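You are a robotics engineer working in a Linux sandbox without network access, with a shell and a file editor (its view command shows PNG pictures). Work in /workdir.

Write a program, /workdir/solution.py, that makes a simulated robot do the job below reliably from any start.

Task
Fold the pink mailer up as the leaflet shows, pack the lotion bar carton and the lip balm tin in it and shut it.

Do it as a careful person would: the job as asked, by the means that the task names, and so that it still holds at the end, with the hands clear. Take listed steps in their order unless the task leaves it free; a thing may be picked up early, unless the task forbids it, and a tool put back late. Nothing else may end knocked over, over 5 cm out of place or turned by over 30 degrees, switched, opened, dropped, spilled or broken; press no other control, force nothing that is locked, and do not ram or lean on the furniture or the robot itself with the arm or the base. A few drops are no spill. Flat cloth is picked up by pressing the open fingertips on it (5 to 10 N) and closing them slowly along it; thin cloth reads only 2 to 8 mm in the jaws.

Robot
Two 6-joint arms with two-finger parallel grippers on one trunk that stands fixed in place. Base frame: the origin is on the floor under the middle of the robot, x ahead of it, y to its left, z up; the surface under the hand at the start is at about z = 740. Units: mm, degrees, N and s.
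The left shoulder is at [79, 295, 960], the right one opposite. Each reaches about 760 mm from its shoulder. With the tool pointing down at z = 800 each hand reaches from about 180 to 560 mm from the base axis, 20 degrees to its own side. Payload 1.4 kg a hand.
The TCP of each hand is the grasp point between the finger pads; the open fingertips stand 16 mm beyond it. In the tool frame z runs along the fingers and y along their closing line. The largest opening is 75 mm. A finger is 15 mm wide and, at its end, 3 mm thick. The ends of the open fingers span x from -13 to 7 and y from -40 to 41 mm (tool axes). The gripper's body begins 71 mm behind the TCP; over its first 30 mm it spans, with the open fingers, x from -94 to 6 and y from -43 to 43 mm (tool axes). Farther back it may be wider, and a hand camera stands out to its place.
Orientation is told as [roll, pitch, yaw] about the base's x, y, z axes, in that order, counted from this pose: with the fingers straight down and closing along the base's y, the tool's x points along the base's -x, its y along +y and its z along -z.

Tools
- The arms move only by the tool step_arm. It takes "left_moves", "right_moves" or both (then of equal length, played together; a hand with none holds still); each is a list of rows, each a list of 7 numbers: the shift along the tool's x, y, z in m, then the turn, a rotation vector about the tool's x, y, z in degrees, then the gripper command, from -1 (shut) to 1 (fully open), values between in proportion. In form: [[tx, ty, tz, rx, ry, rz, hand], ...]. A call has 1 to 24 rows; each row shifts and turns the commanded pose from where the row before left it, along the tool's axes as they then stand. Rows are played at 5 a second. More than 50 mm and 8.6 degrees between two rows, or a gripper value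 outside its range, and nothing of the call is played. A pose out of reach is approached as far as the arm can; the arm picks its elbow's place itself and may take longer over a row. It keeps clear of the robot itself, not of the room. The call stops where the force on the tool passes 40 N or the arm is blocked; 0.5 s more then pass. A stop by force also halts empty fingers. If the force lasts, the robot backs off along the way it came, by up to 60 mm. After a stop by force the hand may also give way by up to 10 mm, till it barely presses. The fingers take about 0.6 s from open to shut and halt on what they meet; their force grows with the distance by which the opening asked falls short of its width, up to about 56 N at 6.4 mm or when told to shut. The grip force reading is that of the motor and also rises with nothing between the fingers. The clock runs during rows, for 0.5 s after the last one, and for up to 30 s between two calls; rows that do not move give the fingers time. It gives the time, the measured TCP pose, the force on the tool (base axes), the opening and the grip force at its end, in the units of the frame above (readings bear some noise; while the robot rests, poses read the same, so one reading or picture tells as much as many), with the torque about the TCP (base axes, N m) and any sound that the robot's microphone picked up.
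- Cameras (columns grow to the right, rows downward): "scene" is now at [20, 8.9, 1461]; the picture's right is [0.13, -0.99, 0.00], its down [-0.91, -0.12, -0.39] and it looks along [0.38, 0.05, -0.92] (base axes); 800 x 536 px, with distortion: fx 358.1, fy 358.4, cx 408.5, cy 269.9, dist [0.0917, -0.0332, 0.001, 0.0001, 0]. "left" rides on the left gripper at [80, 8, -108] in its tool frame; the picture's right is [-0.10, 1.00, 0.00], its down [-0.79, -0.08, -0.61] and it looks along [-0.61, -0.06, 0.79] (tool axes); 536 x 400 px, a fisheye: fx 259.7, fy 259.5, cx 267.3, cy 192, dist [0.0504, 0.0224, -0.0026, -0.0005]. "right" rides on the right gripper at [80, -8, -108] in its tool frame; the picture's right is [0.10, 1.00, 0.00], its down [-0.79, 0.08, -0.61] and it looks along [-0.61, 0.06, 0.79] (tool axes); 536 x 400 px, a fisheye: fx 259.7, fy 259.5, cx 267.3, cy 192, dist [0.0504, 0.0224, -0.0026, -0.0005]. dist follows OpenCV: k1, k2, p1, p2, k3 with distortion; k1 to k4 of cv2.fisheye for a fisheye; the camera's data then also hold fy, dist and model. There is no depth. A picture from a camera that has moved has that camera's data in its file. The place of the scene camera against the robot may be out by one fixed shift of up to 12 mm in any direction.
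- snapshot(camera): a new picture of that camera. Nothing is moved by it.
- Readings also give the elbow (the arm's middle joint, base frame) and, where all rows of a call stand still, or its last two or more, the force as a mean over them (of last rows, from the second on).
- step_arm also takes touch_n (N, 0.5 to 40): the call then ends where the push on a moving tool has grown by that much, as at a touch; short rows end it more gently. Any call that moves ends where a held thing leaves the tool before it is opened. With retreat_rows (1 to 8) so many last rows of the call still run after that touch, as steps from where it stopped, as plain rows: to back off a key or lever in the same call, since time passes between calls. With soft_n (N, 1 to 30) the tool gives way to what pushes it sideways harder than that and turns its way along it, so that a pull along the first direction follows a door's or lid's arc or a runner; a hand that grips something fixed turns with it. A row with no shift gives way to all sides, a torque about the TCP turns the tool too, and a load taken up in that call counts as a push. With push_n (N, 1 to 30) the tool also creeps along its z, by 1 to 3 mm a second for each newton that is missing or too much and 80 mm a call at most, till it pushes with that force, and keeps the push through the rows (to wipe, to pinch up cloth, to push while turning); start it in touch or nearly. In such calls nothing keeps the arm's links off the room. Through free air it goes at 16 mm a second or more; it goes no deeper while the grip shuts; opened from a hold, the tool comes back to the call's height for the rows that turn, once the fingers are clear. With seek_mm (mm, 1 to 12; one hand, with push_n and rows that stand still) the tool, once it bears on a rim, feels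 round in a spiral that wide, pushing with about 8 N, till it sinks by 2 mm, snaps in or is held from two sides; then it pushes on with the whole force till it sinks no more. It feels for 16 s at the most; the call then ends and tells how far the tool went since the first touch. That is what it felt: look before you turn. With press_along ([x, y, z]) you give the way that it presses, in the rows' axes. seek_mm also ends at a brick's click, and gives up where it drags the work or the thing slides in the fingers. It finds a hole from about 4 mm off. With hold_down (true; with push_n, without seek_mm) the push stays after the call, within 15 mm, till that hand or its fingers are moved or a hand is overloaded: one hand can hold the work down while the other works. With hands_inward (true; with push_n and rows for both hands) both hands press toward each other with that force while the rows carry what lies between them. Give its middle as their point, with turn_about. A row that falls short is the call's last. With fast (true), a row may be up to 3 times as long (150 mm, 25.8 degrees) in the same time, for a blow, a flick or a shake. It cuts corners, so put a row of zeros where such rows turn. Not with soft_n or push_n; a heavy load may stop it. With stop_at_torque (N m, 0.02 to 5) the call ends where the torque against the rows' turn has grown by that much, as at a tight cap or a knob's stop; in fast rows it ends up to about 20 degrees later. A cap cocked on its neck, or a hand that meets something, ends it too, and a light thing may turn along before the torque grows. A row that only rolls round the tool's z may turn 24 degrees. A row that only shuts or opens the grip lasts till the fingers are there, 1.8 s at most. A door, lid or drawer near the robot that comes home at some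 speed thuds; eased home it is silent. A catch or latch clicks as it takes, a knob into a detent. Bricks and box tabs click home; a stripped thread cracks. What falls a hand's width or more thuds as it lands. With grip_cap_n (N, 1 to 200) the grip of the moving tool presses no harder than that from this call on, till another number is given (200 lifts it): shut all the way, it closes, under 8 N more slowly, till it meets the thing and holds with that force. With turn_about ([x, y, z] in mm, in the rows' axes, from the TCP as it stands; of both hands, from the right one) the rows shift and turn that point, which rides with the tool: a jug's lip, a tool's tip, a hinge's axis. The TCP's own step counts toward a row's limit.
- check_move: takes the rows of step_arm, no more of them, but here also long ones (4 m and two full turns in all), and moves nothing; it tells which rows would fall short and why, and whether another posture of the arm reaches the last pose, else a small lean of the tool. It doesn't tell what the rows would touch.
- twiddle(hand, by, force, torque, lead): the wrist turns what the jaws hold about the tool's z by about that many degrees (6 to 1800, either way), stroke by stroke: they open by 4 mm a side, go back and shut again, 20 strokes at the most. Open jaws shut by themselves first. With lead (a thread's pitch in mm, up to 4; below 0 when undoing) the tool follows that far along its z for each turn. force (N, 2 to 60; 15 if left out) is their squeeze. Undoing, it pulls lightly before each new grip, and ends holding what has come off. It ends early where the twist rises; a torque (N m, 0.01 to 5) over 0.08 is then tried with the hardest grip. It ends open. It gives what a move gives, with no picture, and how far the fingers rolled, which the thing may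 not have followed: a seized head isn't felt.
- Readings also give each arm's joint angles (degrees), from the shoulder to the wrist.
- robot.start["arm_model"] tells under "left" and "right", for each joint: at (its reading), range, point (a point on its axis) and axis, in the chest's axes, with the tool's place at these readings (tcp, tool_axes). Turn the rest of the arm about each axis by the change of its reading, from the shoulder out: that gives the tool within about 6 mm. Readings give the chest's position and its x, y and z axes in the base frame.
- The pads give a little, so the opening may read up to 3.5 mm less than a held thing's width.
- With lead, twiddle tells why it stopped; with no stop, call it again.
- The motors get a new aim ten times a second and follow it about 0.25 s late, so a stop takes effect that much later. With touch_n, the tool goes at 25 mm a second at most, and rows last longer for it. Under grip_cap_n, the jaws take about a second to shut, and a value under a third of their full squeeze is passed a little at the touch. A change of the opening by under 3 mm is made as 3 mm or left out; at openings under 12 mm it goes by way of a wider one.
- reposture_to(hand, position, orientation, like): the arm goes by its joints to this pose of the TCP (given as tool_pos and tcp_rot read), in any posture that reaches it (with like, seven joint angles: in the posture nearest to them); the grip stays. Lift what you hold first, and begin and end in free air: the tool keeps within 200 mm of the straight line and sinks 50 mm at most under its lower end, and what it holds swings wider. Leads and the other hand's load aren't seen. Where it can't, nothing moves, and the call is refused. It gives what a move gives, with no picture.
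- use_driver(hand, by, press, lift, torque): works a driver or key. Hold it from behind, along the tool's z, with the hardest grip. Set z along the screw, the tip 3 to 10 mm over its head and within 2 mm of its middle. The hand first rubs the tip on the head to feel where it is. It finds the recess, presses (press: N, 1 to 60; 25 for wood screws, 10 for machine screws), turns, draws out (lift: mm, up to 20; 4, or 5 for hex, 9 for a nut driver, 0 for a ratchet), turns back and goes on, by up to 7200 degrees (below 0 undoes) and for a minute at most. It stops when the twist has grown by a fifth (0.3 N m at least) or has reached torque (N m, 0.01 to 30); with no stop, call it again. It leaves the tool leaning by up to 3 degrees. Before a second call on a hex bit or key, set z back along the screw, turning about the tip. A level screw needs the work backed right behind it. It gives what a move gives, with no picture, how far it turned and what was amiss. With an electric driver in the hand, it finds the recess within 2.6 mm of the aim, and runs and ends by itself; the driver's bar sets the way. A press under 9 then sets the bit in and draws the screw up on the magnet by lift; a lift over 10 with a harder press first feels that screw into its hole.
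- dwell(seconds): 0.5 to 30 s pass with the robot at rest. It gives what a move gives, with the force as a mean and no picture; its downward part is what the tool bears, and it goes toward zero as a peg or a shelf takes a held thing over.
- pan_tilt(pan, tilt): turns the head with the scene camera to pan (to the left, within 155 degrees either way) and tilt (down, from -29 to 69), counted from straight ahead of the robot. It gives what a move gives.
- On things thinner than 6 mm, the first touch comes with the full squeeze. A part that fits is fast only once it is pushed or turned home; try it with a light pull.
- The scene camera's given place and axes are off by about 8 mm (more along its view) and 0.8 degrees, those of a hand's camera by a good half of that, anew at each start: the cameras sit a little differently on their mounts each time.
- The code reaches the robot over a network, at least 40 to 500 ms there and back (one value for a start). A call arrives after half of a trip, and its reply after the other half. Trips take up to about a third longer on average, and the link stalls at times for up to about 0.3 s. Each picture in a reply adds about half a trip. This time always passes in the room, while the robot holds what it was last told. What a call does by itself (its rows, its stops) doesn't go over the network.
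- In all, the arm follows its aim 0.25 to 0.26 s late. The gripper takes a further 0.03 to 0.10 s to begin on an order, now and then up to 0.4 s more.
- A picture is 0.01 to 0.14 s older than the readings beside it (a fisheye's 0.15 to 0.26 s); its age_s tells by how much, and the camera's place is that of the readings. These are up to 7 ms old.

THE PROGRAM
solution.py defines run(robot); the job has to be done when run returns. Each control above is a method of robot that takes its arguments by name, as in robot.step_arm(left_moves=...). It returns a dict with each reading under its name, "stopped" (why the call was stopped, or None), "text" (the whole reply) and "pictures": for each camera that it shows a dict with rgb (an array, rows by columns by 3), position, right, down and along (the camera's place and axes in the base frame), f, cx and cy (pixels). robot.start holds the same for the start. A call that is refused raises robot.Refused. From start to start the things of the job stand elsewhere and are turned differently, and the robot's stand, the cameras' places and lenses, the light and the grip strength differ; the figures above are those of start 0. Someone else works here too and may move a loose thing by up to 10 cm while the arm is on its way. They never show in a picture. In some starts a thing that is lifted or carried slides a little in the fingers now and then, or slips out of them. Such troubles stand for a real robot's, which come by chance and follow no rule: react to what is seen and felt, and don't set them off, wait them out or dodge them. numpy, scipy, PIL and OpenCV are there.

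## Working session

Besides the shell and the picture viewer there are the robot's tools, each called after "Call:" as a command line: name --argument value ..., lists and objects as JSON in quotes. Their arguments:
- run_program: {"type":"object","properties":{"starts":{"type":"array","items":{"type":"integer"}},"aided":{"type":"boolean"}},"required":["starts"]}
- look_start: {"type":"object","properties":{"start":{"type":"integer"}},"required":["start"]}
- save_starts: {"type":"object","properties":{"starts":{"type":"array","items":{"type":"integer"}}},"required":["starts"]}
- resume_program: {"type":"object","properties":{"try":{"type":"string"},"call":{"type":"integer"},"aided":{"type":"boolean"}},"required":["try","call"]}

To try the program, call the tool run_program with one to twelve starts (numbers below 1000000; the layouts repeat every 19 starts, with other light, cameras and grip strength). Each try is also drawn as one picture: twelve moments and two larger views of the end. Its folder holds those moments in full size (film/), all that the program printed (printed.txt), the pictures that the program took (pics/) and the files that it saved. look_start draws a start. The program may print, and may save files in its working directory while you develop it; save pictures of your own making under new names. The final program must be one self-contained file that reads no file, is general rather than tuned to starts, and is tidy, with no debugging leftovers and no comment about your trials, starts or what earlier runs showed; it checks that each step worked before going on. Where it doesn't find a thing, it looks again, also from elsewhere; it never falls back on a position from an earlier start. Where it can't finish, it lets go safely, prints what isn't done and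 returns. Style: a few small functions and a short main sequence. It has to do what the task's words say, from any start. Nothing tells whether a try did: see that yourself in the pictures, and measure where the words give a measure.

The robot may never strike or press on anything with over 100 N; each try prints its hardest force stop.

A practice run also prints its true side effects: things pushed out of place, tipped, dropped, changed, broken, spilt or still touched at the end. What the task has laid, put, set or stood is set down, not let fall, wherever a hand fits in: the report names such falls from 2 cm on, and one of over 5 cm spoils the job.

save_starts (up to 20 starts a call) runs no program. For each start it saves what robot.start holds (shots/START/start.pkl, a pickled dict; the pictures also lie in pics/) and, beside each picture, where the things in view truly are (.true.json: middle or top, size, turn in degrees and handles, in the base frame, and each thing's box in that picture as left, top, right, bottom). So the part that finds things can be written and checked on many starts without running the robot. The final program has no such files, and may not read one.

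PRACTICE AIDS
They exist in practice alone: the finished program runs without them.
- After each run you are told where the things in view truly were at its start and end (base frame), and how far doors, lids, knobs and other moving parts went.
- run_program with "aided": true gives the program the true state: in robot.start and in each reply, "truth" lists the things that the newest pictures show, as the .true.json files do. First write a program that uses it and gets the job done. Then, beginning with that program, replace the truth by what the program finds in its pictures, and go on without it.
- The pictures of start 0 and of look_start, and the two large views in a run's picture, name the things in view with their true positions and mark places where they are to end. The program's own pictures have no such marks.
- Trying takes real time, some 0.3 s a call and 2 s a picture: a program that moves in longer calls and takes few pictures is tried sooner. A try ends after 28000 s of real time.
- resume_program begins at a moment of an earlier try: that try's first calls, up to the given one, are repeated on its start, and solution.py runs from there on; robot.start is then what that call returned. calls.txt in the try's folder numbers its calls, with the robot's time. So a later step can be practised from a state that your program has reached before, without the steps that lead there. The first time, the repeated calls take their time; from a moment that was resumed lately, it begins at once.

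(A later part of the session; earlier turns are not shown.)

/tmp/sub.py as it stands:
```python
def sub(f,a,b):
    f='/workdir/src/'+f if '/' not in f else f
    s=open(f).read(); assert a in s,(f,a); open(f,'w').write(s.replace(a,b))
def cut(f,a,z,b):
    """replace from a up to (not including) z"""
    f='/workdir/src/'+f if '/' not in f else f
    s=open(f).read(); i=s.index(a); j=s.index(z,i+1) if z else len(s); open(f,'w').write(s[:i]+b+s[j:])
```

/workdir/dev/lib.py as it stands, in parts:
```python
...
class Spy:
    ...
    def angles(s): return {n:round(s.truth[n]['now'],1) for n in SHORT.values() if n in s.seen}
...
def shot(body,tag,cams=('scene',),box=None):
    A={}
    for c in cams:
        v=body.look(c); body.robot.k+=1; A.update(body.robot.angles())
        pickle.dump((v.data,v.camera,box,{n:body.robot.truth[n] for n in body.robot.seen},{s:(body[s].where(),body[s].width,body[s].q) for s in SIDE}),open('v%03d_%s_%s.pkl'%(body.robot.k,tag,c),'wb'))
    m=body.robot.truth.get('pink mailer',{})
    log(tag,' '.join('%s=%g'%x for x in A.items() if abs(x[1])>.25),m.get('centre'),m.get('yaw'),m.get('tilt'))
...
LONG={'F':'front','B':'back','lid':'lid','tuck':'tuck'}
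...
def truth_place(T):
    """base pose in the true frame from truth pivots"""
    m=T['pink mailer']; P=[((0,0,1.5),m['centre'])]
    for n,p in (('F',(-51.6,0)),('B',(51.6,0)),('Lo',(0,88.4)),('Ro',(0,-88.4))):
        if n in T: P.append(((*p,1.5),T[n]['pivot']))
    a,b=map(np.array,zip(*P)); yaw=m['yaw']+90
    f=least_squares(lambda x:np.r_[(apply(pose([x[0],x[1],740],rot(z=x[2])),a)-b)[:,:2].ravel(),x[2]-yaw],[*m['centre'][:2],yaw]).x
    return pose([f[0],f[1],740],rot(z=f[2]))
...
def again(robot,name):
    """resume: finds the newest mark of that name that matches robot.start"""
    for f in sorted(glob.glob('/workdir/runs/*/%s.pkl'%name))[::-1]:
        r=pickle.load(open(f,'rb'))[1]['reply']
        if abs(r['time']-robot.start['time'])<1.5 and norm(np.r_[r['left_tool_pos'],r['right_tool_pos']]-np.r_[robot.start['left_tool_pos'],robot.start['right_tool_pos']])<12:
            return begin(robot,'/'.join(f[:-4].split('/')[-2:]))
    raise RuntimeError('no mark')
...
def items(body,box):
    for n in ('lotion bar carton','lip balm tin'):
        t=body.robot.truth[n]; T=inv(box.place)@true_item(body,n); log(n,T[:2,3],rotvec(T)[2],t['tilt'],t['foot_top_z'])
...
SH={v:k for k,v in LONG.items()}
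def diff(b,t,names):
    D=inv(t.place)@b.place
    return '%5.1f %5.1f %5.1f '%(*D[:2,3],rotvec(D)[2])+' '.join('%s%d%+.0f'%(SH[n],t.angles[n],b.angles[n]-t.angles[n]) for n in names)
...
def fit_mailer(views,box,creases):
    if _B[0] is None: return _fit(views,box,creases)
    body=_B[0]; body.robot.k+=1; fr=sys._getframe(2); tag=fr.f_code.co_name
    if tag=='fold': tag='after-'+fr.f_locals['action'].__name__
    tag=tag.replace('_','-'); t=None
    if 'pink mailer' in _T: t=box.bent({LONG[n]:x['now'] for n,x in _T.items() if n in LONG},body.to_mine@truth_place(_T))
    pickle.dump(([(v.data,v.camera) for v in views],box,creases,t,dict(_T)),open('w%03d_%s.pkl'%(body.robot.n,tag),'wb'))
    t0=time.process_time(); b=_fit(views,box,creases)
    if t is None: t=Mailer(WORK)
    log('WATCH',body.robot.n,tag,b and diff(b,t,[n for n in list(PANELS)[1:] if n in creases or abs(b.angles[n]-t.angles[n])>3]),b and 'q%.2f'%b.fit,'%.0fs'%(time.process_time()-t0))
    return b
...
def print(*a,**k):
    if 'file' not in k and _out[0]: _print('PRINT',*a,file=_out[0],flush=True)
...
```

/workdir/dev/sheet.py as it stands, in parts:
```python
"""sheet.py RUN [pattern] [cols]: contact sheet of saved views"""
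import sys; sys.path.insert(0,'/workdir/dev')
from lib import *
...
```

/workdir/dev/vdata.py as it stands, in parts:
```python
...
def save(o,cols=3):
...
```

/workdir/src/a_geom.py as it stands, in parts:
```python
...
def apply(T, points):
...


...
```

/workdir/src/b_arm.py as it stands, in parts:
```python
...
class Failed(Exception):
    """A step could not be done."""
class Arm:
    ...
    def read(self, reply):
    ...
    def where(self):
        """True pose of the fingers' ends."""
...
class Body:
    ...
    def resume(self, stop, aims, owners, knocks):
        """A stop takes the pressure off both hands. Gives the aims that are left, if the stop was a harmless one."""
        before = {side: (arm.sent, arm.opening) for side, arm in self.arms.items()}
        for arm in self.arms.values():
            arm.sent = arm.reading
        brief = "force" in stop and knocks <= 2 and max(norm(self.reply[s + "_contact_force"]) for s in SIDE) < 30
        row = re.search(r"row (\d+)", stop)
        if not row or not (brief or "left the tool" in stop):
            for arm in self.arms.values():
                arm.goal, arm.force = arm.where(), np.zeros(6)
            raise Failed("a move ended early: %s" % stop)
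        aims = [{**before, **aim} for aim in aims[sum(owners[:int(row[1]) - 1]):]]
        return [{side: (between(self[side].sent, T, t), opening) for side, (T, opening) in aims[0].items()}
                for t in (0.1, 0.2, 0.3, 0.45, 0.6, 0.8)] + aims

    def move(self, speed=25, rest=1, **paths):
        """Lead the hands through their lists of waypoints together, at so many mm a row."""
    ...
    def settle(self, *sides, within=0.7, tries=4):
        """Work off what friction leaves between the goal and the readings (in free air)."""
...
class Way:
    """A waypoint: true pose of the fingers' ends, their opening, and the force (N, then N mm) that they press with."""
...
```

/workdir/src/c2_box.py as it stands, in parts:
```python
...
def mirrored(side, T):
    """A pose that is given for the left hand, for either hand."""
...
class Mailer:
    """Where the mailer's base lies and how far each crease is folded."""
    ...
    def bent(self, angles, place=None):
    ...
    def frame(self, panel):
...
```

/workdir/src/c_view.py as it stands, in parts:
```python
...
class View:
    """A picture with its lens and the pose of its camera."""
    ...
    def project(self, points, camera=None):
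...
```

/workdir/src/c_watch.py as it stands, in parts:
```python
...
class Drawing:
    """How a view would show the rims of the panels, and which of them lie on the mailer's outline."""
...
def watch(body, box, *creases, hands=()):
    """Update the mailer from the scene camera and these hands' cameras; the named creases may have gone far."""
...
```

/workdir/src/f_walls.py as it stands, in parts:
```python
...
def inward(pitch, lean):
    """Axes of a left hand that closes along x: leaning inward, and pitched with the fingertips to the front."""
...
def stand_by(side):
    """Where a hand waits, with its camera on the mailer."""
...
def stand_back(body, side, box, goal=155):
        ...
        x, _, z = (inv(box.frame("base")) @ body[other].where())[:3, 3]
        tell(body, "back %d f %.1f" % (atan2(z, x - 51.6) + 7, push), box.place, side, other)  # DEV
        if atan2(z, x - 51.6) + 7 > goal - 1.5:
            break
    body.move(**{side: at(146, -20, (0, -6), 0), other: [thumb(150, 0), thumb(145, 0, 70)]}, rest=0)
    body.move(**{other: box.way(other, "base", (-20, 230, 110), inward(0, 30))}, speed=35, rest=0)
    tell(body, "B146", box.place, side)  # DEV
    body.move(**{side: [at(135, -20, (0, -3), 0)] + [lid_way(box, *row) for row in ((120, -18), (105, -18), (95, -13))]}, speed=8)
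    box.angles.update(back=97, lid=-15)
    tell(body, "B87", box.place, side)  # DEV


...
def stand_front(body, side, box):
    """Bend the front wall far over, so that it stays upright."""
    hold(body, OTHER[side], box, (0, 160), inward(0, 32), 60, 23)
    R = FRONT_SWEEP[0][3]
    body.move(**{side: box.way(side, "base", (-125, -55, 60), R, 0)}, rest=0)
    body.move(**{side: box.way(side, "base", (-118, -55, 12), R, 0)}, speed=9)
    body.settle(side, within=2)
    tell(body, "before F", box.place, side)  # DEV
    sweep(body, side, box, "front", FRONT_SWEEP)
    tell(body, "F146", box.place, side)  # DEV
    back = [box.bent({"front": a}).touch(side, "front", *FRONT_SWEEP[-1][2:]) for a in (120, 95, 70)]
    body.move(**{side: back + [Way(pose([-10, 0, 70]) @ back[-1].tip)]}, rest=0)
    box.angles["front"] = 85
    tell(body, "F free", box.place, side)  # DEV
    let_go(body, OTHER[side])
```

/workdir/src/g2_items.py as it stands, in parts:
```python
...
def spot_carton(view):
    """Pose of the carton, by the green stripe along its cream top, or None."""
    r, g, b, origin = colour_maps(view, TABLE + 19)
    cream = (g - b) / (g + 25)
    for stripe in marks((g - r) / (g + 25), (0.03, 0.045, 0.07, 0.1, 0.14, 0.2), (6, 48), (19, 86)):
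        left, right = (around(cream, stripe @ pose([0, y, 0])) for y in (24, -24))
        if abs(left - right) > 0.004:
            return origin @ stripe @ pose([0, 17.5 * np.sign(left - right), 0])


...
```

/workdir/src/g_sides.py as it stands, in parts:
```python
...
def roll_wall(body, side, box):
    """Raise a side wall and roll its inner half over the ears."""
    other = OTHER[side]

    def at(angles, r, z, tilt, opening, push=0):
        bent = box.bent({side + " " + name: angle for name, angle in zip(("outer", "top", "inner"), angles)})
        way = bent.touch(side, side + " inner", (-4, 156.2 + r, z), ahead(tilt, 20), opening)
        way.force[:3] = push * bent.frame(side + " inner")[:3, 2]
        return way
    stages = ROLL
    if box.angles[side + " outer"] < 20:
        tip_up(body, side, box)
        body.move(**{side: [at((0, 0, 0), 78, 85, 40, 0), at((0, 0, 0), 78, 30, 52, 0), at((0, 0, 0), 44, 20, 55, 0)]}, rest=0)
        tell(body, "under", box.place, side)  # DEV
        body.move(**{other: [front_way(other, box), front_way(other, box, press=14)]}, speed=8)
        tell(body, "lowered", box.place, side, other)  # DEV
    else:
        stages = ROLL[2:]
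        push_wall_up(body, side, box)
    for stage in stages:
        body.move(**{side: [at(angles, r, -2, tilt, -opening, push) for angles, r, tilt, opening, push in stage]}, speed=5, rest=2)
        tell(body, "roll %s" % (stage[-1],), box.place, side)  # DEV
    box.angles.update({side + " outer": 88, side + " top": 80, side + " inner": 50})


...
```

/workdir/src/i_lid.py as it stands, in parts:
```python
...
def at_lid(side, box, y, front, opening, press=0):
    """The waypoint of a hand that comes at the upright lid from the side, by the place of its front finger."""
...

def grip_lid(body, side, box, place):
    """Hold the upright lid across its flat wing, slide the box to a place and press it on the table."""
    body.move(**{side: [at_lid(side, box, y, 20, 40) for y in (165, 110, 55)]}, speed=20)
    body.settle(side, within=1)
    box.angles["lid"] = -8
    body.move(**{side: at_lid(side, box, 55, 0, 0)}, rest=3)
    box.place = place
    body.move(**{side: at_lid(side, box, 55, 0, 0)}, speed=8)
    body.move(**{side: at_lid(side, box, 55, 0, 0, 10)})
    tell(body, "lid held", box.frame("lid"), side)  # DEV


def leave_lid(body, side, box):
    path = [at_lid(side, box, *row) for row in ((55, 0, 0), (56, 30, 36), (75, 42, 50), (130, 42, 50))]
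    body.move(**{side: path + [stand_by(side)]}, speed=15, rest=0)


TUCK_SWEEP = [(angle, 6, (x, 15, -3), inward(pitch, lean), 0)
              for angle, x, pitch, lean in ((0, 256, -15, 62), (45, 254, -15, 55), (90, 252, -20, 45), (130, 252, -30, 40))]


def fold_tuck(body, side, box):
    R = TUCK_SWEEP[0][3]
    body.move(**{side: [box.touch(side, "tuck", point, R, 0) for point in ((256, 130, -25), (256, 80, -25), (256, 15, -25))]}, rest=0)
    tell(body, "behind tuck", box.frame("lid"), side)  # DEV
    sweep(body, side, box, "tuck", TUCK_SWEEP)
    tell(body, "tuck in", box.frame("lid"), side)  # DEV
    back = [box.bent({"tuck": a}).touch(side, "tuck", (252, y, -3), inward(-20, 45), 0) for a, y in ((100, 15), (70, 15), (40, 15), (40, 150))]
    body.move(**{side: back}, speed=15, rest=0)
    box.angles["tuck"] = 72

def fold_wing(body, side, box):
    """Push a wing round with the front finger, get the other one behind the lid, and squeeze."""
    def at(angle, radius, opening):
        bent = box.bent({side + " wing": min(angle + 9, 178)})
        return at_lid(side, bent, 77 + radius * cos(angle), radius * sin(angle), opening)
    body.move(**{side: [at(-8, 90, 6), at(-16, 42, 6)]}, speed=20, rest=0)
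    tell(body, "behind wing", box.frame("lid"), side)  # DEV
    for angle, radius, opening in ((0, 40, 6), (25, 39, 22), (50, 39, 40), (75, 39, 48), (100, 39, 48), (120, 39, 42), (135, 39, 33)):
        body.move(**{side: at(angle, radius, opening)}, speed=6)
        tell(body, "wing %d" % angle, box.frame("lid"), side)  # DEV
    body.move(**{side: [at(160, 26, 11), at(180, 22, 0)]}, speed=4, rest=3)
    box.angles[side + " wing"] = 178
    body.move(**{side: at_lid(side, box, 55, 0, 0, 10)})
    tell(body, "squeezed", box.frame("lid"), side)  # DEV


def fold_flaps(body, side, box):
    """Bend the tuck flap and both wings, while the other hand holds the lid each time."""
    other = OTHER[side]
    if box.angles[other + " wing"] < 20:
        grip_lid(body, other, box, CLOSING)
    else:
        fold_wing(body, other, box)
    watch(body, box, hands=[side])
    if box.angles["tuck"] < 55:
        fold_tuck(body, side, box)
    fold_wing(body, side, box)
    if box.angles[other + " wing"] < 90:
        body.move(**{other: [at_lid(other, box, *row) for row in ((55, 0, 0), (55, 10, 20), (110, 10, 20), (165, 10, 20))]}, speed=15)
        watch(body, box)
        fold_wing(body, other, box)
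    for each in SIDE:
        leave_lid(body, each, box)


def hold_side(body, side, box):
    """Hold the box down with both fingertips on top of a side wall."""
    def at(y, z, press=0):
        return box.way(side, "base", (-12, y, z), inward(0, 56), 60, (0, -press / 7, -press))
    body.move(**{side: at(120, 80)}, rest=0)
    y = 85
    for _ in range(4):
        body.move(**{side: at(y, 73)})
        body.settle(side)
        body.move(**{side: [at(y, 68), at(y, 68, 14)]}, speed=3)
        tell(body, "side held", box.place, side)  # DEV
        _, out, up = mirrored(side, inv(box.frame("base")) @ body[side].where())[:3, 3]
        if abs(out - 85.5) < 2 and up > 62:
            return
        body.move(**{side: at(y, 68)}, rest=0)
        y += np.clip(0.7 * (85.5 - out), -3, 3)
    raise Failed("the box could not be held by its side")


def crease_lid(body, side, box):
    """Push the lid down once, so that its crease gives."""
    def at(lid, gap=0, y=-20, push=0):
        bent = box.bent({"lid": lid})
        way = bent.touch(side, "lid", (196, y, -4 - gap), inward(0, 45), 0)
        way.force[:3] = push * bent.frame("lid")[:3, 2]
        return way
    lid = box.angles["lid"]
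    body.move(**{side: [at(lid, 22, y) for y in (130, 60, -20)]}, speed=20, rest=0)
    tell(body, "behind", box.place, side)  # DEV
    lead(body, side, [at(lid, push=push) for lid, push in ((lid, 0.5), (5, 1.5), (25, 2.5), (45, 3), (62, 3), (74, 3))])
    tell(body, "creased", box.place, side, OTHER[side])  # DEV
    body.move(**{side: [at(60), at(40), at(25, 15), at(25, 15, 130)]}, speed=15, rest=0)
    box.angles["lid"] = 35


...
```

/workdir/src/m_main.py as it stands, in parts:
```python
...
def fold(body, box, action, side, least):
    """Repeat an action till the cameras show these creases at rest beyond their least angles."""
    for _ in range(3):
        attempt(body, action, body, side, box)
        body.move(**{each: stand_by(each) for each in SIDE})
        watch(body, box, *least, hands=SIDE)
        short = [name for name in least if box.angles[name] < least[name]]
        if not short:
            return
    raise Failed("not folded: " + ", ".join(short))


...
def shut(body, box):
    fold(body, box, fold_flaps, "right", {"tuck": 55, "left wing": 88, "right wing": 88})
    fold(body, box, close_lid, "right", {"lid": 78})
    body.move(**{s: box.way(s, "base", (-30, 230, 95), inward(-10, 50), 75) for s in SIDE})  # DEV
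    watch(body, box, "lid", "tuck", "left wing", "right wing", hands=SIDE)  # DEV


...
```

```bash
cd /workdir && grep MARK runs/081_start53/out.txt | tail -3; cat > solution.py <<'E'
import sys; sys.path.insert(0,'/workdir/dev')
from lib import *
import lib
@quiet
def run(robot):
    body,box=again(robot,'fold_flapsr')
    t0=lib.tell
    def tell(body,tag,b,*s):
        t0(body,tag,b,*s)
        if s==('left',) and ('wing' in tag or 'sque' in tag): shot(body,tag.replace(' ',''),('scene','left'),box.place)
    lib.tell=tell
    fold_flaps(body,'right',box)
E
cat dev/sheet.py
```

```text
MARK packl call 342 t 671.2
MARK packr call 379 t 740.7
MARK fold_flapsr call 409 t 797.6
"""sheet.py RUN [pattern] [cols]: contact sheet of saved views"""
import sys; sys.path.insert(0,'/workdir/dev')
from lib import *
import re
d=glob.glob('/workdir/runs/%s*'%sys.argv[1])[0]; pat=sys.argv[2] if len(sys.argv)>2 else ''; cols=int(sys.argv[3]) if len(sys.argv)>3 else 4
o=[]; W,H=(400,300) if cols>3 else (536,400)
for f in sorted(glob.glob(d+'/v*.pkl')):
    if not re.search(pat,os.path.basename(f)): continue
    data,cam,box,*_=pickle.load(open(f,'rb')); im=data['rgb']
    if 'scene' in f:
        x,y=View(data,cam).project(apply(box,[20,0,40]) if box is not None else [400,0,780]).astype(int); im=im[max(0,y-90):y+90,x-120:x+120]
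    im=cv2.resize(im,(W,H),interpolation=cv2.INTER_CUBIC); cv2.putText(im,os.path.basename(f)[1:-4],(3,14),0,.5,(0,0,255),1); o.append(im)
while len(o)%cols: o.append(o[0]*0)
cv2.imwrite('/tmp/a.png',np.vstack([np.hstack(o[i:i+cols]) for i in range(0,len(o),cols)])[...,::-1])
```

Call:
resume_program --try "081_start53" --call 409 --aided true

```text
start 53: the program ran to its end; ended at 900 s after 67 calls; force stops 2, the hardest at 40 N; side effects: none; picture: runs/082_start53/film.png
truly, at the start (base frame, mm): pink mailer middle [343.0, 109.0, 741.0], turned -117.0 degrees; lotion bar carton middle [438.0, 383.0, 749.0], turned -123.0 degrees; pink mailer inside top [346.0, 107.0, 743.0], turned -117.0 degrees; lip balm tin middle [441.0, -247.0, 748.0], turned -92.0 degrees; pink mailer left front ear middle [319.0, 241.0, 741.0], turned to -0.0 degrees (shut 90.0, open 0.0); pink mailer left inner wall middle [426.0, 275.0, 741.0], turned to -0.0 degrees (shut 90.0, open 0.0); pink mailer left wall top middle [412.0, 245.0, 741.0], turned to -0.0 degrees (shut 90.0, open 0.0); pink mailer left outer wall middle [396.0, 215.0, 741.0], turned to -0.0 degrees (shut 90.0, open 0.0)
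truly, at the end (base frame, mm): pink mailer middle [393.0, 4.0, 741.0], turned -92.0 degrees; lotion bar carton middle [395.0, 34.0, 752.0], turned 178.0 degrees; pink mailer right lid wing middle [432.0, -69.0, 856.0], turned to 103.6 degrees (shut 90.0, open 0.0); pink mailer left lid wing middle [437.0, 75.0, 856.0], turned to 100.3 degrees (shut 90.0, open 0.0); pink mailer right wall top middle [389.0, -81.0, 803.0], turned to 90.1 degrees (shut 90.0, open 0.0); pink mailer left wall top middle [396.0, 89.0, 803.0], turned to 90.3 degrees (shut 90.0, open 0.0); pink mailer right outer wall middle [389.0, -84.0, 772.0], turned to 89.5 degrees (shut 90.0, open 0.0); pink mailer left outer wall middle [396.0, 93.0, 772.0], turned to 89.5 degrees (shut 90.0, open 0.0); pink mailer left inner wall middle [396.0, 85.0, 773.0], turned to 89.0 degrees (shut 90.0, open 0.0); pink mailer tuck flap middle [444.0, 2.0, 913.0], turned to 72.6 degrees (shut 90.0, open 0.0); pink mailer lid middle [456.0, 2.0, 851.0], turned to -14.0 degrees (shut 90.0, open 0.0); pink mailer back wall middle [444.0, 2.0, 772.0], turned to 90.4 degrees (shut 90.0, open 0.0); pink mailer front wall middle [341.0, 6.0, 772.0], turned to 89.5 degrees (shut 90.0, open 0.0); mailer leaflet middle [711.0, 148.0, 873.0], turned -90.0 degrees
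truly, parts that move: pink mailer left front ear turns from 90 (shut) to 0 (open) degrees: -0 at the start, -22.5 to 172 on the way, 89.4 at the end; pink mailer left inner wall turns from 90 (shut) to 0 (open) degrees: -0 at the start, -0 to 105.8 on the way, 89 at the end; pink mailer left wall top turns from 90 (shut) to 0 (open) degrees: -0 at the start, -0 to 98.6 on the way, 90.3 at the end; pink mailer left outer wall turns from 90 (shut) to 0 (open) degrees: -0 at the start, -0 to 90.4 on the way, 89.5 at the end; pink mailer front wall turns from 90 (shut) to 0 (open) degrees: 0 at the start, 0 to 146.7 on the way, 89.5 at the end; pink mailer left back ear turns from 90 (shut) to 0 (open) degrees: 0 at the start, -52.2 to 172 on the way, 89.5 at the end; pink mailer back wall turns from 90 (shut) to 0 (open) degrees: -0 at the start, -0 to 155.2 on the way, 90.4 at the end; pink mailer right front ear turns from 90 (shut) to 0 (open) degrees: -0 at the start, -22.5 to 170.5 on the way, 89.4 at the end
```

```bash
cd /workdir && grep -E "^(behind wing|wing [0-9]+|squeezed) l" runs/082_start53/out.txt | sed -E 's/ (F|B|tuck|L[oti]|R[a-z]+|L[fb]e)=[-0-9.]+//g' | cut -c1-130; cat > /tmp/v6.py <<'E'
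import sys; sys.path.insert(0,'/workdir/dev')
from vdata import *
d='runs/082_start53'; to=pickle.load(open('runs/081_start53/cal.pkl','rb'))[1]['to_mine']; box=pickle.load(open('runs/081_start53/fold_flapsr.pkl','rb'))[2]
o=[]
for f in sorted(glob.glob(d+'/v*.pkl')):
    data,cam,_,T,H=pickle.load(open(f,'rb')); v=View(data,cam)
    if 'scene' in f: b=box.bent({LONG[n]:t['now'] for n,t in T.items() if n in LONG},to@truth_place(T))
    if not re.search('behind|wing25|wing75',f): continue
    im=data['rgb'].copy(); tip,w,q=H['left']; D=Drawing(v,b)
    ends=v.project(apply(tip,[[x,s*(w/2+1.5),0] for s in (1,-1) for x in (-4,4)]))
    c=ends.mean(0); s=5 if 'scene' in f else 1.3
    A=np.array([[s,0,250-s*c[0]],[0,s,200-s*c[1]]]); im=cv2.warpAffine(im,A,(500,400),flags=cv2.INTER_CUBIC)
    for P,col in ((D.pixels[D.outline],(0,0,255)),(ends,(0,255,0))):
        for p in P: cv2.circle(im,tuple(np.int32(A@[*p,1])),2,col,-1)
    o.append(im)
save(o[::2]+o[1::2])
E
python3 /tmp/v6.py
```

```text
behind wing l [151.6 119.7 -13.3] err [-3.4  2.4  1.3] w 6.3 lid=-9.6 393 5 742 -93.0 0
wing 0 l [151.1 119.2  -5.2] err [-3.9  2.2 -2.2] w 6.3 lid=-9.6 Lw=8 393 5 742 -93.0 0
wing 25 l [150.5 118.5   1.5] err [-4.5  6.2 -4. ] w 22.0 lid=-9.4 Lw=18 391 4 742 -91.0 0
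wing 50 l [151.8 112.2   2.6] err [-3.2 10.1 -7.3] w 39.7 lid=-9.6 Lw=29.6 389 2 742 -90.0 0
wing 75 l [152.7  97.1   4.2] err [-2.3 10.  -9.4] w 48.3 lid=-9.7 Lw=55.8 388 2 742 -90.0 0
wing 100 l [147.5  79.8  10.7] err [-7.5  9.6 -3.7] w 48.5 lid=-9.7 Lw=92.8 390 2 742 -91.0 0
wing 120 l [145.7  64.2  12.8] err [-9.3  6.7  0. ] w 42.6 lid=-9.6 Lw=119.2 392 3 742 -92.0 0
wing 135 l [147.1  54.1  13.1] err [-7.9  4.6  2.1] w 32.5 lid=-9.5 Lw=133.8 394 4 742 -93.0 0
squeezed l [146.7  54.2   7.9] err [-8.3 -0.8  7.9] w 5.1 lid=-9.7 Lw=172 391 2 742 -91.0 0
```

View /tmp/a.png

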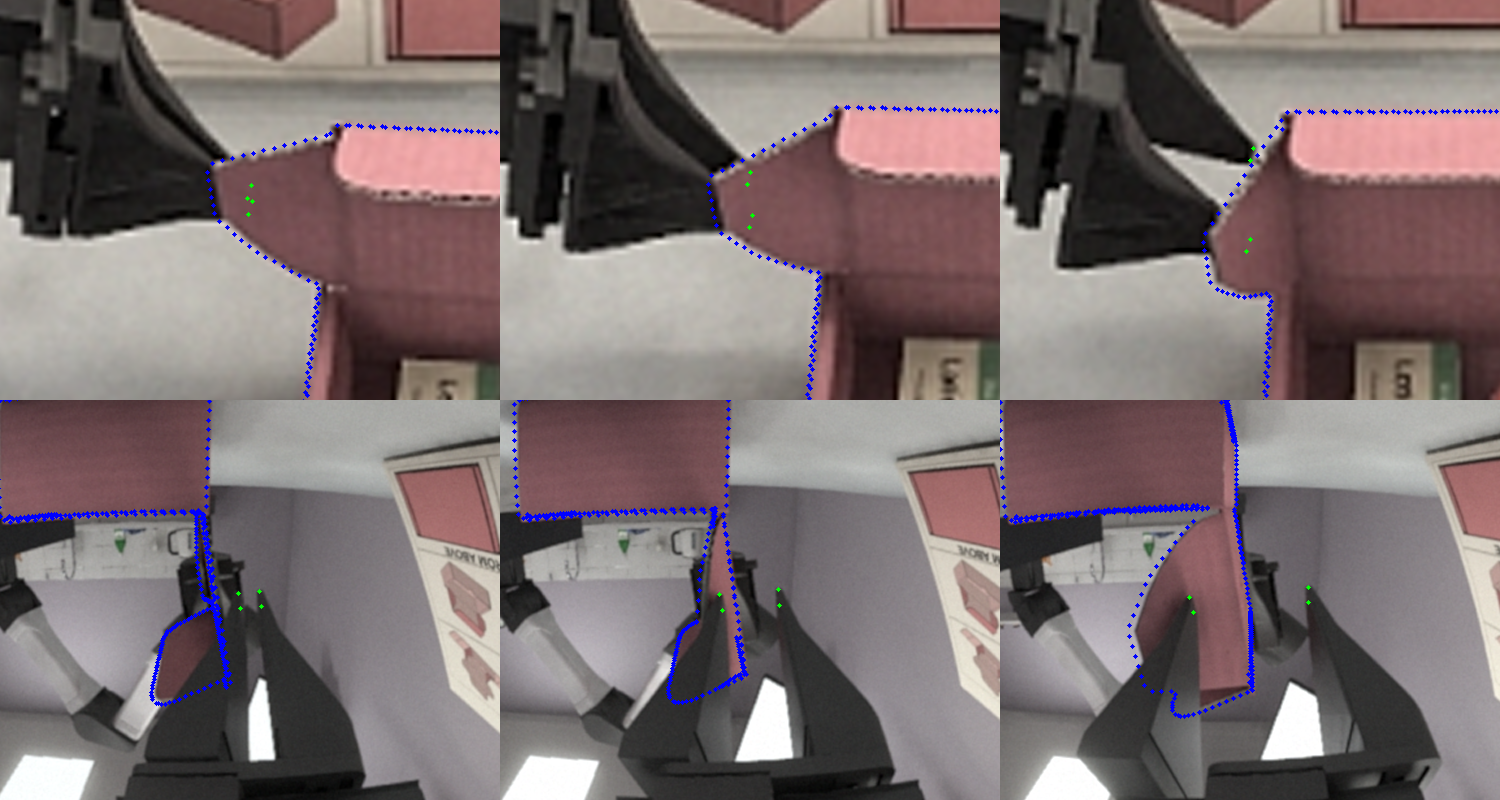

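```bash
cd /workdir && for s in 53 38 47; do echo $s; grep -E "^(lid held|behind wing|wing (25|75|100|120)|squeezed) [lr]" runs/081_start$s/out.txt | head -19| sed -E 's/ (F|B|tuck|L[oti]|R[oti]|[LR][fb]e)=[-0-9.]+//g; s/ \[[^]]*\] err//; s/  */ /g' | cut -c1-130; done
```

```text
53
lid held l [-0.7 1.5 0.1] w 2.1 lid=-10.2 396 5 741 -93.0 0
behind wing r [-2. -2.7 0.5] w 6.1 lid=-10.7 395 5 741 -93.0 0
wing 25 r [-1.1 -7.8 -6.7] w 22.2 lid=-10.7 Rw=20.9 395 5 741 -93.0 0
wing 75 r [-1.2 -6.2 -4.6] w 48.3 lid=-10.9 Lw=0.4 Rw=75.6 394 5 741 -94.0 0
wing 100 r [-1.3 -5.6 -4.5] w 48.3 lid=-10.9 Lw=0.4 Rw=102.3 394 5 741 -93.0 0
wing 120 r [-3.7 -4.2 0.4] w 42.2 lid=-10.9 Lw=0.4 Rw=122.7 395 5 741 -93.0 0
squeezed r [-0.7 2.4 6.1] w 6.3 lid=-10.7 Lw=0.5 Rw=172 393 5 741 -94.0 0
behind wing l [-3.6 3.5 1.2] w 6.3 lid=-9.7 Lw=0.5 Rw=172 393 4 742 -94.0 0
wing 25 l [-4.3 7.4 -3.3] w 22.0 lid=-9.4 Lw=15.4 Rw=172 390 2 742 -91.0 0
wing 75 l [ -2.4 13.8 -11.9] w 48.3 lid=-9.7 Lw=40.2 Rw=172 387 0 742 -89.0 0
wing 100 l [ -4.1 20. -17.1] w 48.3 lid=-9.7 Lw=52 Rw=172 386 0 742 -89.0 0
wing 120 l [ -3.7 21.5 -22.2] w 41.6 lid=-9.9 Lw=26.8 Rw=172 385 -3 742 -88.0 0
squeezed l [-47.2 19.3 7.2] w 0.0 lid=-10.3 Lw=24.6 Rw=172 387 -5 741 -90.0 0
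behind wing l [-4.9 1.7 1. ] w 6.1 lid=-14.5 Lw=24.4 Rw=103.6 391 5 741 -93.0 0
wing 25 l [-4.7 4.8 -1. ] w 22.0 lid=-14.5 Lw=25 Rw=103.5 389 4 741 -92.0 0
wing 75 l [-4.5 3.4 -2.2] w 48.3 lid=-13.8 Lw=26.5 Rw=103.4 372 -14 741 -87.0 0
wing 100 l [-4.7 3.9 -1.4] w 48.3 lid=-13.7 Lw=25.5 Rw=103.4 367 -23 742 -86.0 0
wing 120 l [-1.5 1.8 -0.5] w 42.2 lid=-13.7 Lw=24.6 Rw=103.3 365 -28 741 -87.0 0
squeezed l [-50.1 15. 1.7] w 0.0 lid=-13.7 Lw=24.6 Rw=103.3 365 -28 741 -87.0 0
38
lid held l [-4.9 2.9 -0.5] w 2.0 lid=-10.5 Lw=0.4 398 -11 742 -94.0 0
behind wing r [1.3 0.9 0.5] w 5.9 lid=-10.7 Lw=0.7 397 -11 741 -95.0 0
wing 25 r [-0.7 -4.4 -5.5] w 22.2 lid=-10.7 Lw=0.9 Rw=20.4 397 -11 742 -95.0 0
wing 75 r [ 0. -9. -10.4] w 48.0 lid=-10.9 Lw=1.2 Rw=68.1 396 -10 741 -95.0 0
wing 100 r [-0.5 -9.3 -9.8] w 48.0 lid=-11 Lw=1.2 Rw=101.9 396 -10 741 -95.0 0
wing 120 r [-0.7 -4.9 -1.6] w 41.7 lid=-11 Lw=1.1 Rw=129.2 396 -10 741 -95.0 0
squeezed r [-0.3 3.8 8.8] w 6.2 lid=-11 Lw=1.1 Rw=172 395 -11 742 -95.0 0
behind wing l [-3. 2.5 0.7] w 6.2 lid=-11 Rw=172 395 -11 742 -95.0 0
wing 25 l [-8.7 6.5 -3.8] w 21.4 lid=-11 Lw=19.2 Rw=172 394 -11 742 -95.0 0
wing 75 l [-4.2 11.7 -9.6] w 48.0 lid=-11.2 Lw=55.8 Rw=172 392 -12 741 -94.0 0
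wing 100 l [-8.2 9.8 -3.4] w 48.0 lid=-11.2 Lw=92.9 Rw=172 392 -12 742 -94.0 0
wing 120 l [-7.4 7.8 0.3] w 42.1 lid=-11.2 Lw=118.7 Rw=172 394 -12 742 -95.0 0
squeezed l [-8.3 -0.2 4.6] w 5.1 lid=-11.4 Lw=172 Rw=172 394 -12 742 -95.0 0
47
lid held l [-6.4 3.3 2.7] w 2.1 lid=-11 Rw=0.9 395 -7 741 -93.0 0
behind wing r [0.3 3. 0.6] w 6.0 lid=-11.2 Rw=0.9 394 -6 741 -94.0 0
wing 25 r [-0.9 -3.1 -6.4] w 22.2 lid=-11.3 Rw=19.6 393 -6 742 -94.0 0
wing 75 r [ 0.1 -9. -13.1] w 48.0 lid=-11.3 Rw=61.6 393 -6 741 -94.0 0
wing 100 r [ -1.5 -7.9 -10.9] w 48.0 lid=-11.4 Rw=99.3 393 -6 741 -94.0 0
wing 120 r [ 0.9 -3.7 -4.6] w 42.0 lid=-11.4 Rw=130 393 -6 741 -94.0 0
squeezed r [0. 4.2 7.9] w 5.7 lid=-11.4 Lw=0.5 Rw=172 392 -6 741 -94.0 0
behind wing l [-3. 0.1 -0.1] w 6.3 lid=-11.4 Lw=0.5 Rw=172 392 -6 741 -94.0 0
wing 25 l [-4.8 4.7 -5.5] w 21.6 lid=-11.3 Lw=23.2 Rw=172 392 -6 741 -94.0 0
wing 75 l [-3.2 10.4 -8.7] w 48.0 lid=-11.3 Lw=68.2 Rw=172 392 -7 742 -94.0 0
wing 100 l [-5.9 7. -0.5] w 48.3 lid=-11.3 Lw=100.2 Rw=172 392 -7 742 -94.0 0
wing 120 l [-5.2 6. -1. ] w 42.3 lid=-11.2 Lw=123.3 Rw=172 392 -6 742 -94.0 0
squeezed l [-5.8 -1. 5.5] w 5.4 lid=-10.9 Lw=172 Rw=172 391 -6 742 -94.0 0
```

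```bash
cd /workdir && cat > /tmp/e.py <<'E'
exec(open('/tmp/sub.py').read())
sub('g2_items.py','cream = (g - b) / (g + 25)','cream = (g - b - abs(r - g) / 2) / (g + 25)')
sub('f_walls.py','box.angles.update(back=97, lid=-15)','box.angles.update({"back": 97, "lid": -15, "left back ear": -28, "right back ear": -28})')
sub('f_walls.py','    box.angles["front"] = 85\n','    box.angles.update({"front": 85, "left front ear": -8, "right front ear": -8})\n')
sub('g_sides.py','side + " outer": 88, side + " top": 80, side + " inner": 50','side + " outer": 88, side + " top": 98, side + " inner": 45')
sub('b_arm.py','knocks <= 2','knocks <= 3')
cut('i_lid.py','def grip_lid','TUCK_SWEEP','''def grip_lid(body, side, box, place):
    """Hold the upright lid across its wing, slide the box to a place and press it on the table."""
    wing = box.angles[side + " wing"]
    if wing > 45:
        fold_wing(body, side, box)
    else:
        front = max(20, 12 + 60 * sin(wing))
        body.move(**{side: [at_lid(side, box, y, front, front + 20) for y in (165, 110, 55)]}, speed=20)
        body.settle(side, within=1)
    box.angles["lid"] = -9
    body.move(**{side: at_lid(side, box, 55, 0, 0)}, rest=3)
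    box.place = place
    body.move(**{side: at_lid(side, box, 55, 0, 0)}, speed=8)
    press_by_lid(body, side, box)


def press_by_lid(body, side, box):
    if body[side].width < 1:
        raise Failed("the lid is not in the fingers")
    body.move(**{side: at_lid(side, box, 55, 0, 0, 14)})
    tell(body, "lid held", box.frame("lid"), side)  # DEV


def leave_lid(body, side, box):
    path = [at_lid(side, box, *row) for row in ((55, 0, 0), (56, 30, 36), (75, 42, 50), (145, 42, 50))]
    body.move(**{side: path + [stand_by(side)]}, speed=15, rest=0)


''')
cut('i_lid.py','def fold_wing','def crease_lid','''def fold_wing(body, side, box):
    """Push a wing round with the front finger, get the other one behind the lid, and squeeze."""
    def at(angle, radius, opening, push=0):
        way = at_lid(side, box, 77 + radius * cos(angle), radius * sin(angle), opening)
        way.force[:3] = push * (angle > box.angles[wing]) * box.bent({wing: angle}).frame(wing)[:3, 2]
        return way
    wing, holder = side + " wing", body[OTHER[side]]
    press = holder.force
    body.move(**{side: [at(-8, 90, 6), at(-16, 42, 6), at(0, 40, 6)]}, speed=15, rest=0)
    tell(body, "behind wing", box.frame("lid"), side)  # DEV
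    for row in ((25, 40, 22, 1), (50, 40, 40, 1.5), (75, 40, 48, 1.5), (100, 40, 48, 1.5), (120, 39, 42, 1), (135, 39, 33, 0)):
        way = at(*row)
        against = -1.6 * press.any() * np.r_[way.force[:3], np.cross((way.tip - holder.goal)[:3, 3], way.force[:3])]
        body.move(**{side: way, OTHER[side]: Way(holder.goal, None, press + against)}, speed=6)
        tell(body, "wing %d" % row[0], box.frame("lid"), side, OTHER[side])  # DEV
    body.move(**{side: [at(160, 26, 11), at(180, 22, 0)]}, speed=4, rest=3)
    box.angles[wing] = 174
    press_by_lid(body, side, box)


def fold_flaps(body, side, box):
    """Bend the tuck flap and both wings, each time with the other hand holding the lid."""
    other = OTHER[side]
    if box.angles["tuck"] < 55 or box.angles[side + " wing"] < 90:
        grip_lid(body, other, box, CLOSING)
        watch(body, box, hands=[side])
        if box.angles["tuck"] < 55:
            fold_tuck(body, side, box)
        fold_wing(body, side, box)
        leave_lid(body, other, box)
    else:
        grip_lid(body, side, box, CLOSING)
    watch(body, box, hands=[other])
    fold_wing(body, other, box)
    for each in SIDE:
        leave_lid(body, each, box)


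def hold_side(body, side, box):
    """Hold the box down with both fingertips on top of a side wall."""
    def at(y, z, press=0):
        return box.way(side, "base", (-12, y, z), inward(0, 56), 60, (0, -press / 7, -press))
    body.move(**{side: at(120, 80)}, rest=0)
    y = 85
    for _ in range(6):
        body.move(**{side: at(y, 73)})
        body.settle(side)
        body.move(**{side: [at(y, 68), at(y, 68, 14)]}, speed=3)
        tell(body, "side held", box.place, side)  # DEV
        _, out, up = mirrored(side, inv(box.frame("base")) @ body[side].where())[:3, 3]
        if up < 62:
            break
        if 82.5 < out < 87.5:
            return
        body.move(**{side: at(y, 68)}, rest=0)
        y += np.clip(0.4 * (85 - out), -1.3, 1.3)
    raise Failed("the box could not be held by its side")


''')
cut('m_main.py','    body.move(**{s: box.way(s, "base", (-30','\n\nSTEPS','')
sub('m_main.py','"left wing": 88, "right wing": 88','"left wing": 90, "right wing": 90')
sub('m_main.py','    for _ in range(3):\n        attempt','    for _ in range(4):\n        attempt')
sub('/workdir/dev/lib.py',"    if t is None: t=Mailer(WORK)\n","    if t is None: t=box\n")
sub('/workdir/dev/lib.py',"if n in creases or abs(b.angles[n]-t.angles[n])>3]","if SH[n] in _T and (n in creases or (abs(b.angles[n]-t.angles[n])>3 and 'ear' not in n))]")
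E
python3 /tmp/e.py; cat > /tmp/v7.py <<'E'
import sys; sys.path.insert(0,'/workdir/dev')
from lib import *
for f in sorted(glob.glob('runs/081*/w*close-side.pkl')):
    V,box,cr,t,T=pickle.load(open(f,'rb'))
    if len(V)>1: continue
    s='right' if box.locked else 'left'; box.angles.update({s+' top':98,s+' inner':45})
    b=fit_mailer([View(*v) for v in V],box,cr); print(f[14:16],s[0],'none',diff(box,t,[]),'fit',diff(b,t,['back','lid',s+' outer',s+' top',s+' inner']),round(b.fit,2))
E
python3 /tmp/v7.py; cat > solution.py <<'E'
import sys; sys.path.insert(0,'/workdir/dev')
from lib import *
@quiet
def run(robot):
    body,box=again(robot,'fold_flapsr')
    shut(body,box)
E
grep "MARK fold_flaps" runs/081_start47/out.txt
```

```text
38 l none  -0.8  -0.8   0.7  fit  -0.5  -2.0   0.6 B89-5 lid-11-5 Lo88-1 Lt98-0 Li41+4 0.77
38 r none  -0.2  -2.4   0.1  fit  -1.1  -2.4   1.4 B88-0 lid-9-13 Ro88+3 Rt98-0 Ri51-7 0.67
43 l none  -0.6   0.8   0.8  fit  -0.5  -1.0   1.1 B88+2 lid-15-1 Lo88-1 Lt98-0 Li44+1 0.8
43 r none  -0.6  -4.0  -0.4  fit  -0.0  -1.4   0.5 B88-0 lid-12-2 Ro88+2 Rt98-0 Ri45-1 0.7
45 l none   0.2   1.1   0.6  fit   0.8  -1.0   0.8 B86+2 lid-15-0 Lo89-0 Lt98-1 Li45-0 0.79
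45 r none   2.8  -3.2  -0.3  fit   1.0  -1.9   0.5 B88+0 lid-15+2 Ro88+2 Rt98-0 Ri45-0 0.72
47 l none  -1.3  -0.8   0.5  fit   0.6  -2.0   0.5 B86-15 lid-13-7 Lo89-0 Lt98-0 Li41+4 0.66
47 r none  -0.3  -2.8  -0.4  fit   0.3  -1.8   0.2 B88-0 lid-11-10 Ro88+2 Rt98-0 Ri47-3 0.6
50 l none   2.3   1.0   0.7  fit   0.1  -1.4   0.6 B87-1 lid-12+2 Lo88-1 Lt98-0 Li42+2 0.8
50 r none   0.0  -1.2  -0.3  fit  -0.4  -0.9   0.9 B88-0 lid-11-2 Ro88+2 Rt98-1 Ri45-0 0.71
53 l none  -0.7  -1.1   0.2  fit  -0.8  -1.4   0.4 B87-2 lid-11-3 Lo89-1 Lt98-0 Li43+2 0.76
53 r none   2.5  -3.4  -0.7  fit  -0.4  -2.5  -0.3 B88-0 lid-9-11 Ro88+2 Rt98-0 Ri45-0 0.64
MARK fold_flapsr call 378 t 688.5
```

Call:
resume_program --try "081_start53" --call 409 --aided true

```text
start 53: the program ran to its end; ended at 1071 s after 147 calls; force stops 0; side effects: none; picture: runs/083_start53/film.png
truly, at the start (base frame, mm): pink mailer middle [343.0, 109.0, 741.0], turned -117.0 degrees; lotion bar carton middle [438.0, 383.0, 749.0], turned -123.0 degrees; pink mailer inside top [346.0, 107.0, 743.0], turned -117.0 degrees; lip balm tin middle [441.0, -247.0, 748.0], turned -92.0 degrees; pink mailer left front ear middle [319.0, 241.0, 741.0], turned to -0.0 degrees (shut 90.0, open 0.0); pink mailer left inner wall middle [426.0, 275.0, 741.0], turned to -0.0 degrees (shut 90.0, open 0.0); pink mailer left wall top middle [412.0, 245.0, 741.0], turned to -0.0 degrees (shut 90.0, open 0.0); pink mailer left outer wall middle [396.0, 215.0, 741.0], turned to -0.0 degrees (shut 90.0, open 0.0)
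truly, at the end (base frame, mm): pink mailer right wall top middle [401.0, -100.0, 803.0], turned to 90.0 degrees (shut 90.0, open 0.0); pink mailer right outer wall middle [401.0, -103.0, 772.0], turned to 89.5 degrees (shut 90.0, open 0.0); pink mailer right inner wall middle [402.0, -96.0, 773.0], turned to 89.3 degrees (shut 90.0, open 0.0); pink mailer left wall top middle [408.0, 70.0, 802.0], turned to 94.0 degrees (shut 90.0, open 0.0); pink mailer left outer wall middle [408.0, 74.0, 772.0], turned to 89.6 degrees (shut 90.0, open 0.0); pink mailer left inner wall middle [408.0, 66.0, 772.0], turned to 85.4 degrees (shut 90.0, open 0.0); pink mailer lid middle [405.0, -15.0, 800.0], turned to 91.5 degrees (shut 90.0, open 0.0); pink mailer front wall middle [353.0, -13.0, 772.0], turned to 89.3 degrees (shut 90.0, open 0.0); pink mailer back wall middle [456.0, -17.0, 772.0], turned to 91.1 degrees (shut 90.0, open 0.0); mailer leaflet middle [711.0, 148.0, 873.0], turned -90.0 degrees
truly, parts that move: pink mailer left front ear turns from 90 (shut) to 0 (open) degrees: -0 at the start, -0 to 90 on the way, 90 at the end; pink mailer left inner wall turns from 90 (shut) to 0 (open) degrees: -0 at the start, -0 to 89.1 on the way, 85.4 at the end; pink mailer left wall top turns from 90 (shut) to 0 (open) degrees: -0 at the start, -0 to 94 on the way, 94 at the end; pink mailer left outer wall turns from 90 (shut) to 0 (open) degrees: -0 at the start, -0 to 90.4 on the way, 89.6 at the end; pink mailer left lid wing turns from 90 (shut) to 0 (open) degrees: -0 at the start, -0 to 172 on the way, 103.3 at the end; pink mailer right lid wing turns from 90 (shut) to 0 (open) degrees: 0.2 at the start, 0.2 to 172 on the way, 103.3 at the end; pink mailer right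 wall top turns from 90 (shut) to 0 (open) degrees: 90.1 at the start, 90 to 90.1 on the way, 90 at the end; pink mailer right outer wall turns from 90 (shut) to 0 (open) degrees: 89.5 at the start, 89.5 to 89.5 on the way, 89.5 at the end
Trouble: the lid is not in the fingers
```

```bash
cd /workdir && cat > /tmp/w.sh <<'E'
grep -E "$2" /workdir/runs/$1/out.txt | sed -E "s/ (${3:-F|B|tuck|L[oti]|R[oti]|[LR][fb]e})=[-0-9.]+//g; s/ \[[^]]*\] err//g; s/  */ /g; s/\[ /[/g" | cut -c1-150
E
bash /tmp/w.sh '083*' "^(lid held|behind wing|wing [0-9]+|squeezed|side held|WATCH|PRINT)"
```

```text
lid held l [1.8 1.9 -0.1] w 2.1 lid=-10.8 397 5 741 -93.0 0
WATCH 417 fold-flaps -0.7 -0.0 -0.6 lid-10+5 q0.91 1s
behind wing r [-0.9 -1.8 -2.8] w 5.9 lid=-12.1 Rw=7.1 396 6 741 -93.0 0
wing 25 r [0.2 -4.5 -6.3] w 22.2 l [1.3 1.4 0.4] w 2.1 lid=-12.2 Rw=22.6 396 6 741 -93.0 0
wing 50 r [-0. -3.9 -2.4] w 39.7 l [1.3 1.5 0.3] w 2.1 lid=-12.3 Rw=53.7 396 6 742 -93.0 0
wing 75 r [-0.3 -1.5 -1.2] w 48.3 l [1.5 1.2 0. ] w 2.1 lid=-12.3 Rw=82.9 396 6 741 -93.0 0
wing 100 r [-0. -2.2 -2.6] w 48.3 l [1.7 1.1 -0. ] w 2.1 lid=-12.4 Rw=106.5 396 6 741 -93.0 0
wing 120 r [-0.7 -2.9 -1.5] w 42.2 l [1.7 0.8 0.2] w 2.1 lid=-12.4 Rw=125.7 396 6 741 -93.0 0
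wing 135 r [-0.9 -2.3 1.7] w 33.2 l [1.5 0.9 0.4] w 2.1 lid=-12.4 Rw=138.1 396 6 741 -93.0 0
lid held r [1.9 3.6 6.2] w 6.3 lid=-11.9 Lw=0.3 Rw=172 394 6 741 -94.0 0
WATCH 441 fold-flaps -0.2 -1.4 0.2 lid-11+4 q0.96 2s
behind wing l [-2.8 4.3 -4.7] w 5.3 lid=-10.8 Lw=6.1 Rw=172 394 6 742 -94.0 0
wing 25 l [-2.8 6.2 -5.3] w 22.0 r [0.3 3.4 6.5] w 6.3 lid=-10.8 Lw=22.1 Rw=172 393 5 742 -93.0 0
wing 50 l [-4.2 6.3 -2.4] w 39.9 r [0.1 3.3 6.9] w 6.5 lid=-10.8 Lw=44.9 Rw=172 391 3 742 -91.0 0
wing 75 l [-5.3 3.8 -1.5] w 48.5 r [-0. 4.2 7.7] w 6.5 lid=-10.8 Lw=76.5 Rw=172 391 3 742 -91.0 0
wing 100 l [-5.1 5. -2.3] w 48.5 r [0.1 3.4 6.9] w 6.5 lid=-10.8 Lw=101.6 Rw=172 391 3 742 -91.0 0
wing 120 l [-4.6 5.4 -2.1] w 42.4 r [0.2 2.5 5.8] w 6.3 lid=-10.7 Lw=125 Rw=172 391 4 742 -92.0 0
wing 135 l [-5.2 4.2 2.9] w 33.4 r [-0.3 3. 5.7] w 6.3 lid=-10.6 Lw=136 Rw=172 393 5 742 -93.0 0
lid held l [-6.6 -1.8 8. ] w 5.9 lid=-10.9 Lw=172 Rw=172 391 4 742 -92.0 0
WATCH 456 after-fold-flaps -0.6 -1.3 -0.7 lid-14+3 tuck39+2 Lw99+1 Rw103+2 q0.97 4s
behind wing l [-4.5 1.5 -1.7] w 6.1 lid=-14.3 Lw=99.6 Rw=103.6 395 6 741 -92.0 0
wing 25 l [-3.7 2.5 -0.5] w 21.5 r [-0.3 -0.5 1.7] w 74.7 lid=-14.3 Lw=99.6 Rw=103.6 395 6 741 -92.0 0
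wing 50 l [-4. 1.6 3. ] w 39.5 r [-0.2 -0.5 1.6] w 74.7 lid=-14.3 Lw=99.6 Rw=103.6 395 6 741 -92.0 0
wing 75 l [-4.3 1.3 2.6] w 48.6 r [0.1 -0.4 1.5] w 74.7 lid=-14.3 Lw=99.6 Rw=103.6 395 6 741 -92.0 0
wing 100 l [-4.1 2.2 1.6] w 48.6 r [0.4 -0.5 1.3] w 74.7 lid=-14.3 Lw=104.8 Rw=103.5 395 6 741 -92.0 0
wing 120 l [0.3 0.3 -0.5] w 41.6 r [0.5 -0.4 1.2] w 74.7 lid=-14.9 Lw=115.7 Rw=103.5 397 0 741 -94.0 0
wing 135 l [-0.3 2.4 0. ] w 33.1 r [0.6 -0.4 1.2] w 74.7 lid=-13.8 Lw=121.5 Rw=103.4 397 -5 741 -94.0 0
lid held l [-1. -1.6 5.7] w 3.8 lid=-14.8 Lw=172 Rw=103.4 395 -9 742 -89.0 0
lid held l [0.6 -0.6 2.7] w 3.8 lid=-11.6 Lw=172 Rw=103.4 397 -8 741 -90.0 0
WATCH 470 fold-flaps -0.7 0.1 -0.5 lid-11+4 Rw103+7 q0.97 1s
behind wing r [1.4 0.4 -3.5] w 6.1 lid=12.7 Lw=172 Rw=103.4 401 -8 758 -89.0 18
wing 25 r [1. -1.3 -4.5] w 21.7 l [0.4 0.5 -13.3] w 3.8 lid=12.6 Lw=172 Rw=103.4 401 -8 758 -89.0 18
wing 50 r [-2. -0.6 1.1] w 39.5 l [0.4 0.5 -13.3] w 3.8 lid=12.6 Lw=172 Rw=103.4 401 -8 758 -89.0 18
wing 75 r [-1. -1.6 1.2] w 48.5 l [0.3 0.5 -13.2] w 3.8 lid=12.5 Lw=172 Rw=103.4 401 -8 758 -89.0 18
wing 100 r [-0.7 -9.2 -2.5] w 48.3 l [0.3 0.7 -13.2] w 3.8 lid=12.5 Lw=172 Rw=110.3 401 -8 758 -89.0 18
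wing 120 r [-1.5 -2.5 2.1] w 43.7 l [0.4 1.3 -13.6] w 3.8 lid=12.4 Lw=172 Rw=161.4 401 -8 758 -88.0 18
wing 135 r [-1.1 -3.6 2. ] w 32.5 l [0.2 1.3 -13.1] w 3.8 lid=12.4 Lw=172 Rw=158 401 -8 758 -88.0 19
PRINT Trouble: the lid is not in the fingers
WATCH 503 after-fold-flaps -0.3 -0.8 -0.1 tuck66-1 Lt94-4 Li85+5 Lw103+8 Rw103+3 q0.98 5s
side held l [-4.1 -0.6 -1.8] w 60.2 lid=-0.7 Lw=103.5 Rw=103.4 404 -14 741 -93.0 0
WATCH 528 close-lid -1.0 -1.3 -0.0 lid37+1 tuck66-2 Lt94-4 Li85+5 Lw103+9 q0.97 2s
WATCH 555 after-close-lid -0.9 -0.4 -0.4 lid91-3 Lt94-4 Li85+5 Lw103+9 q0.98 2s
```

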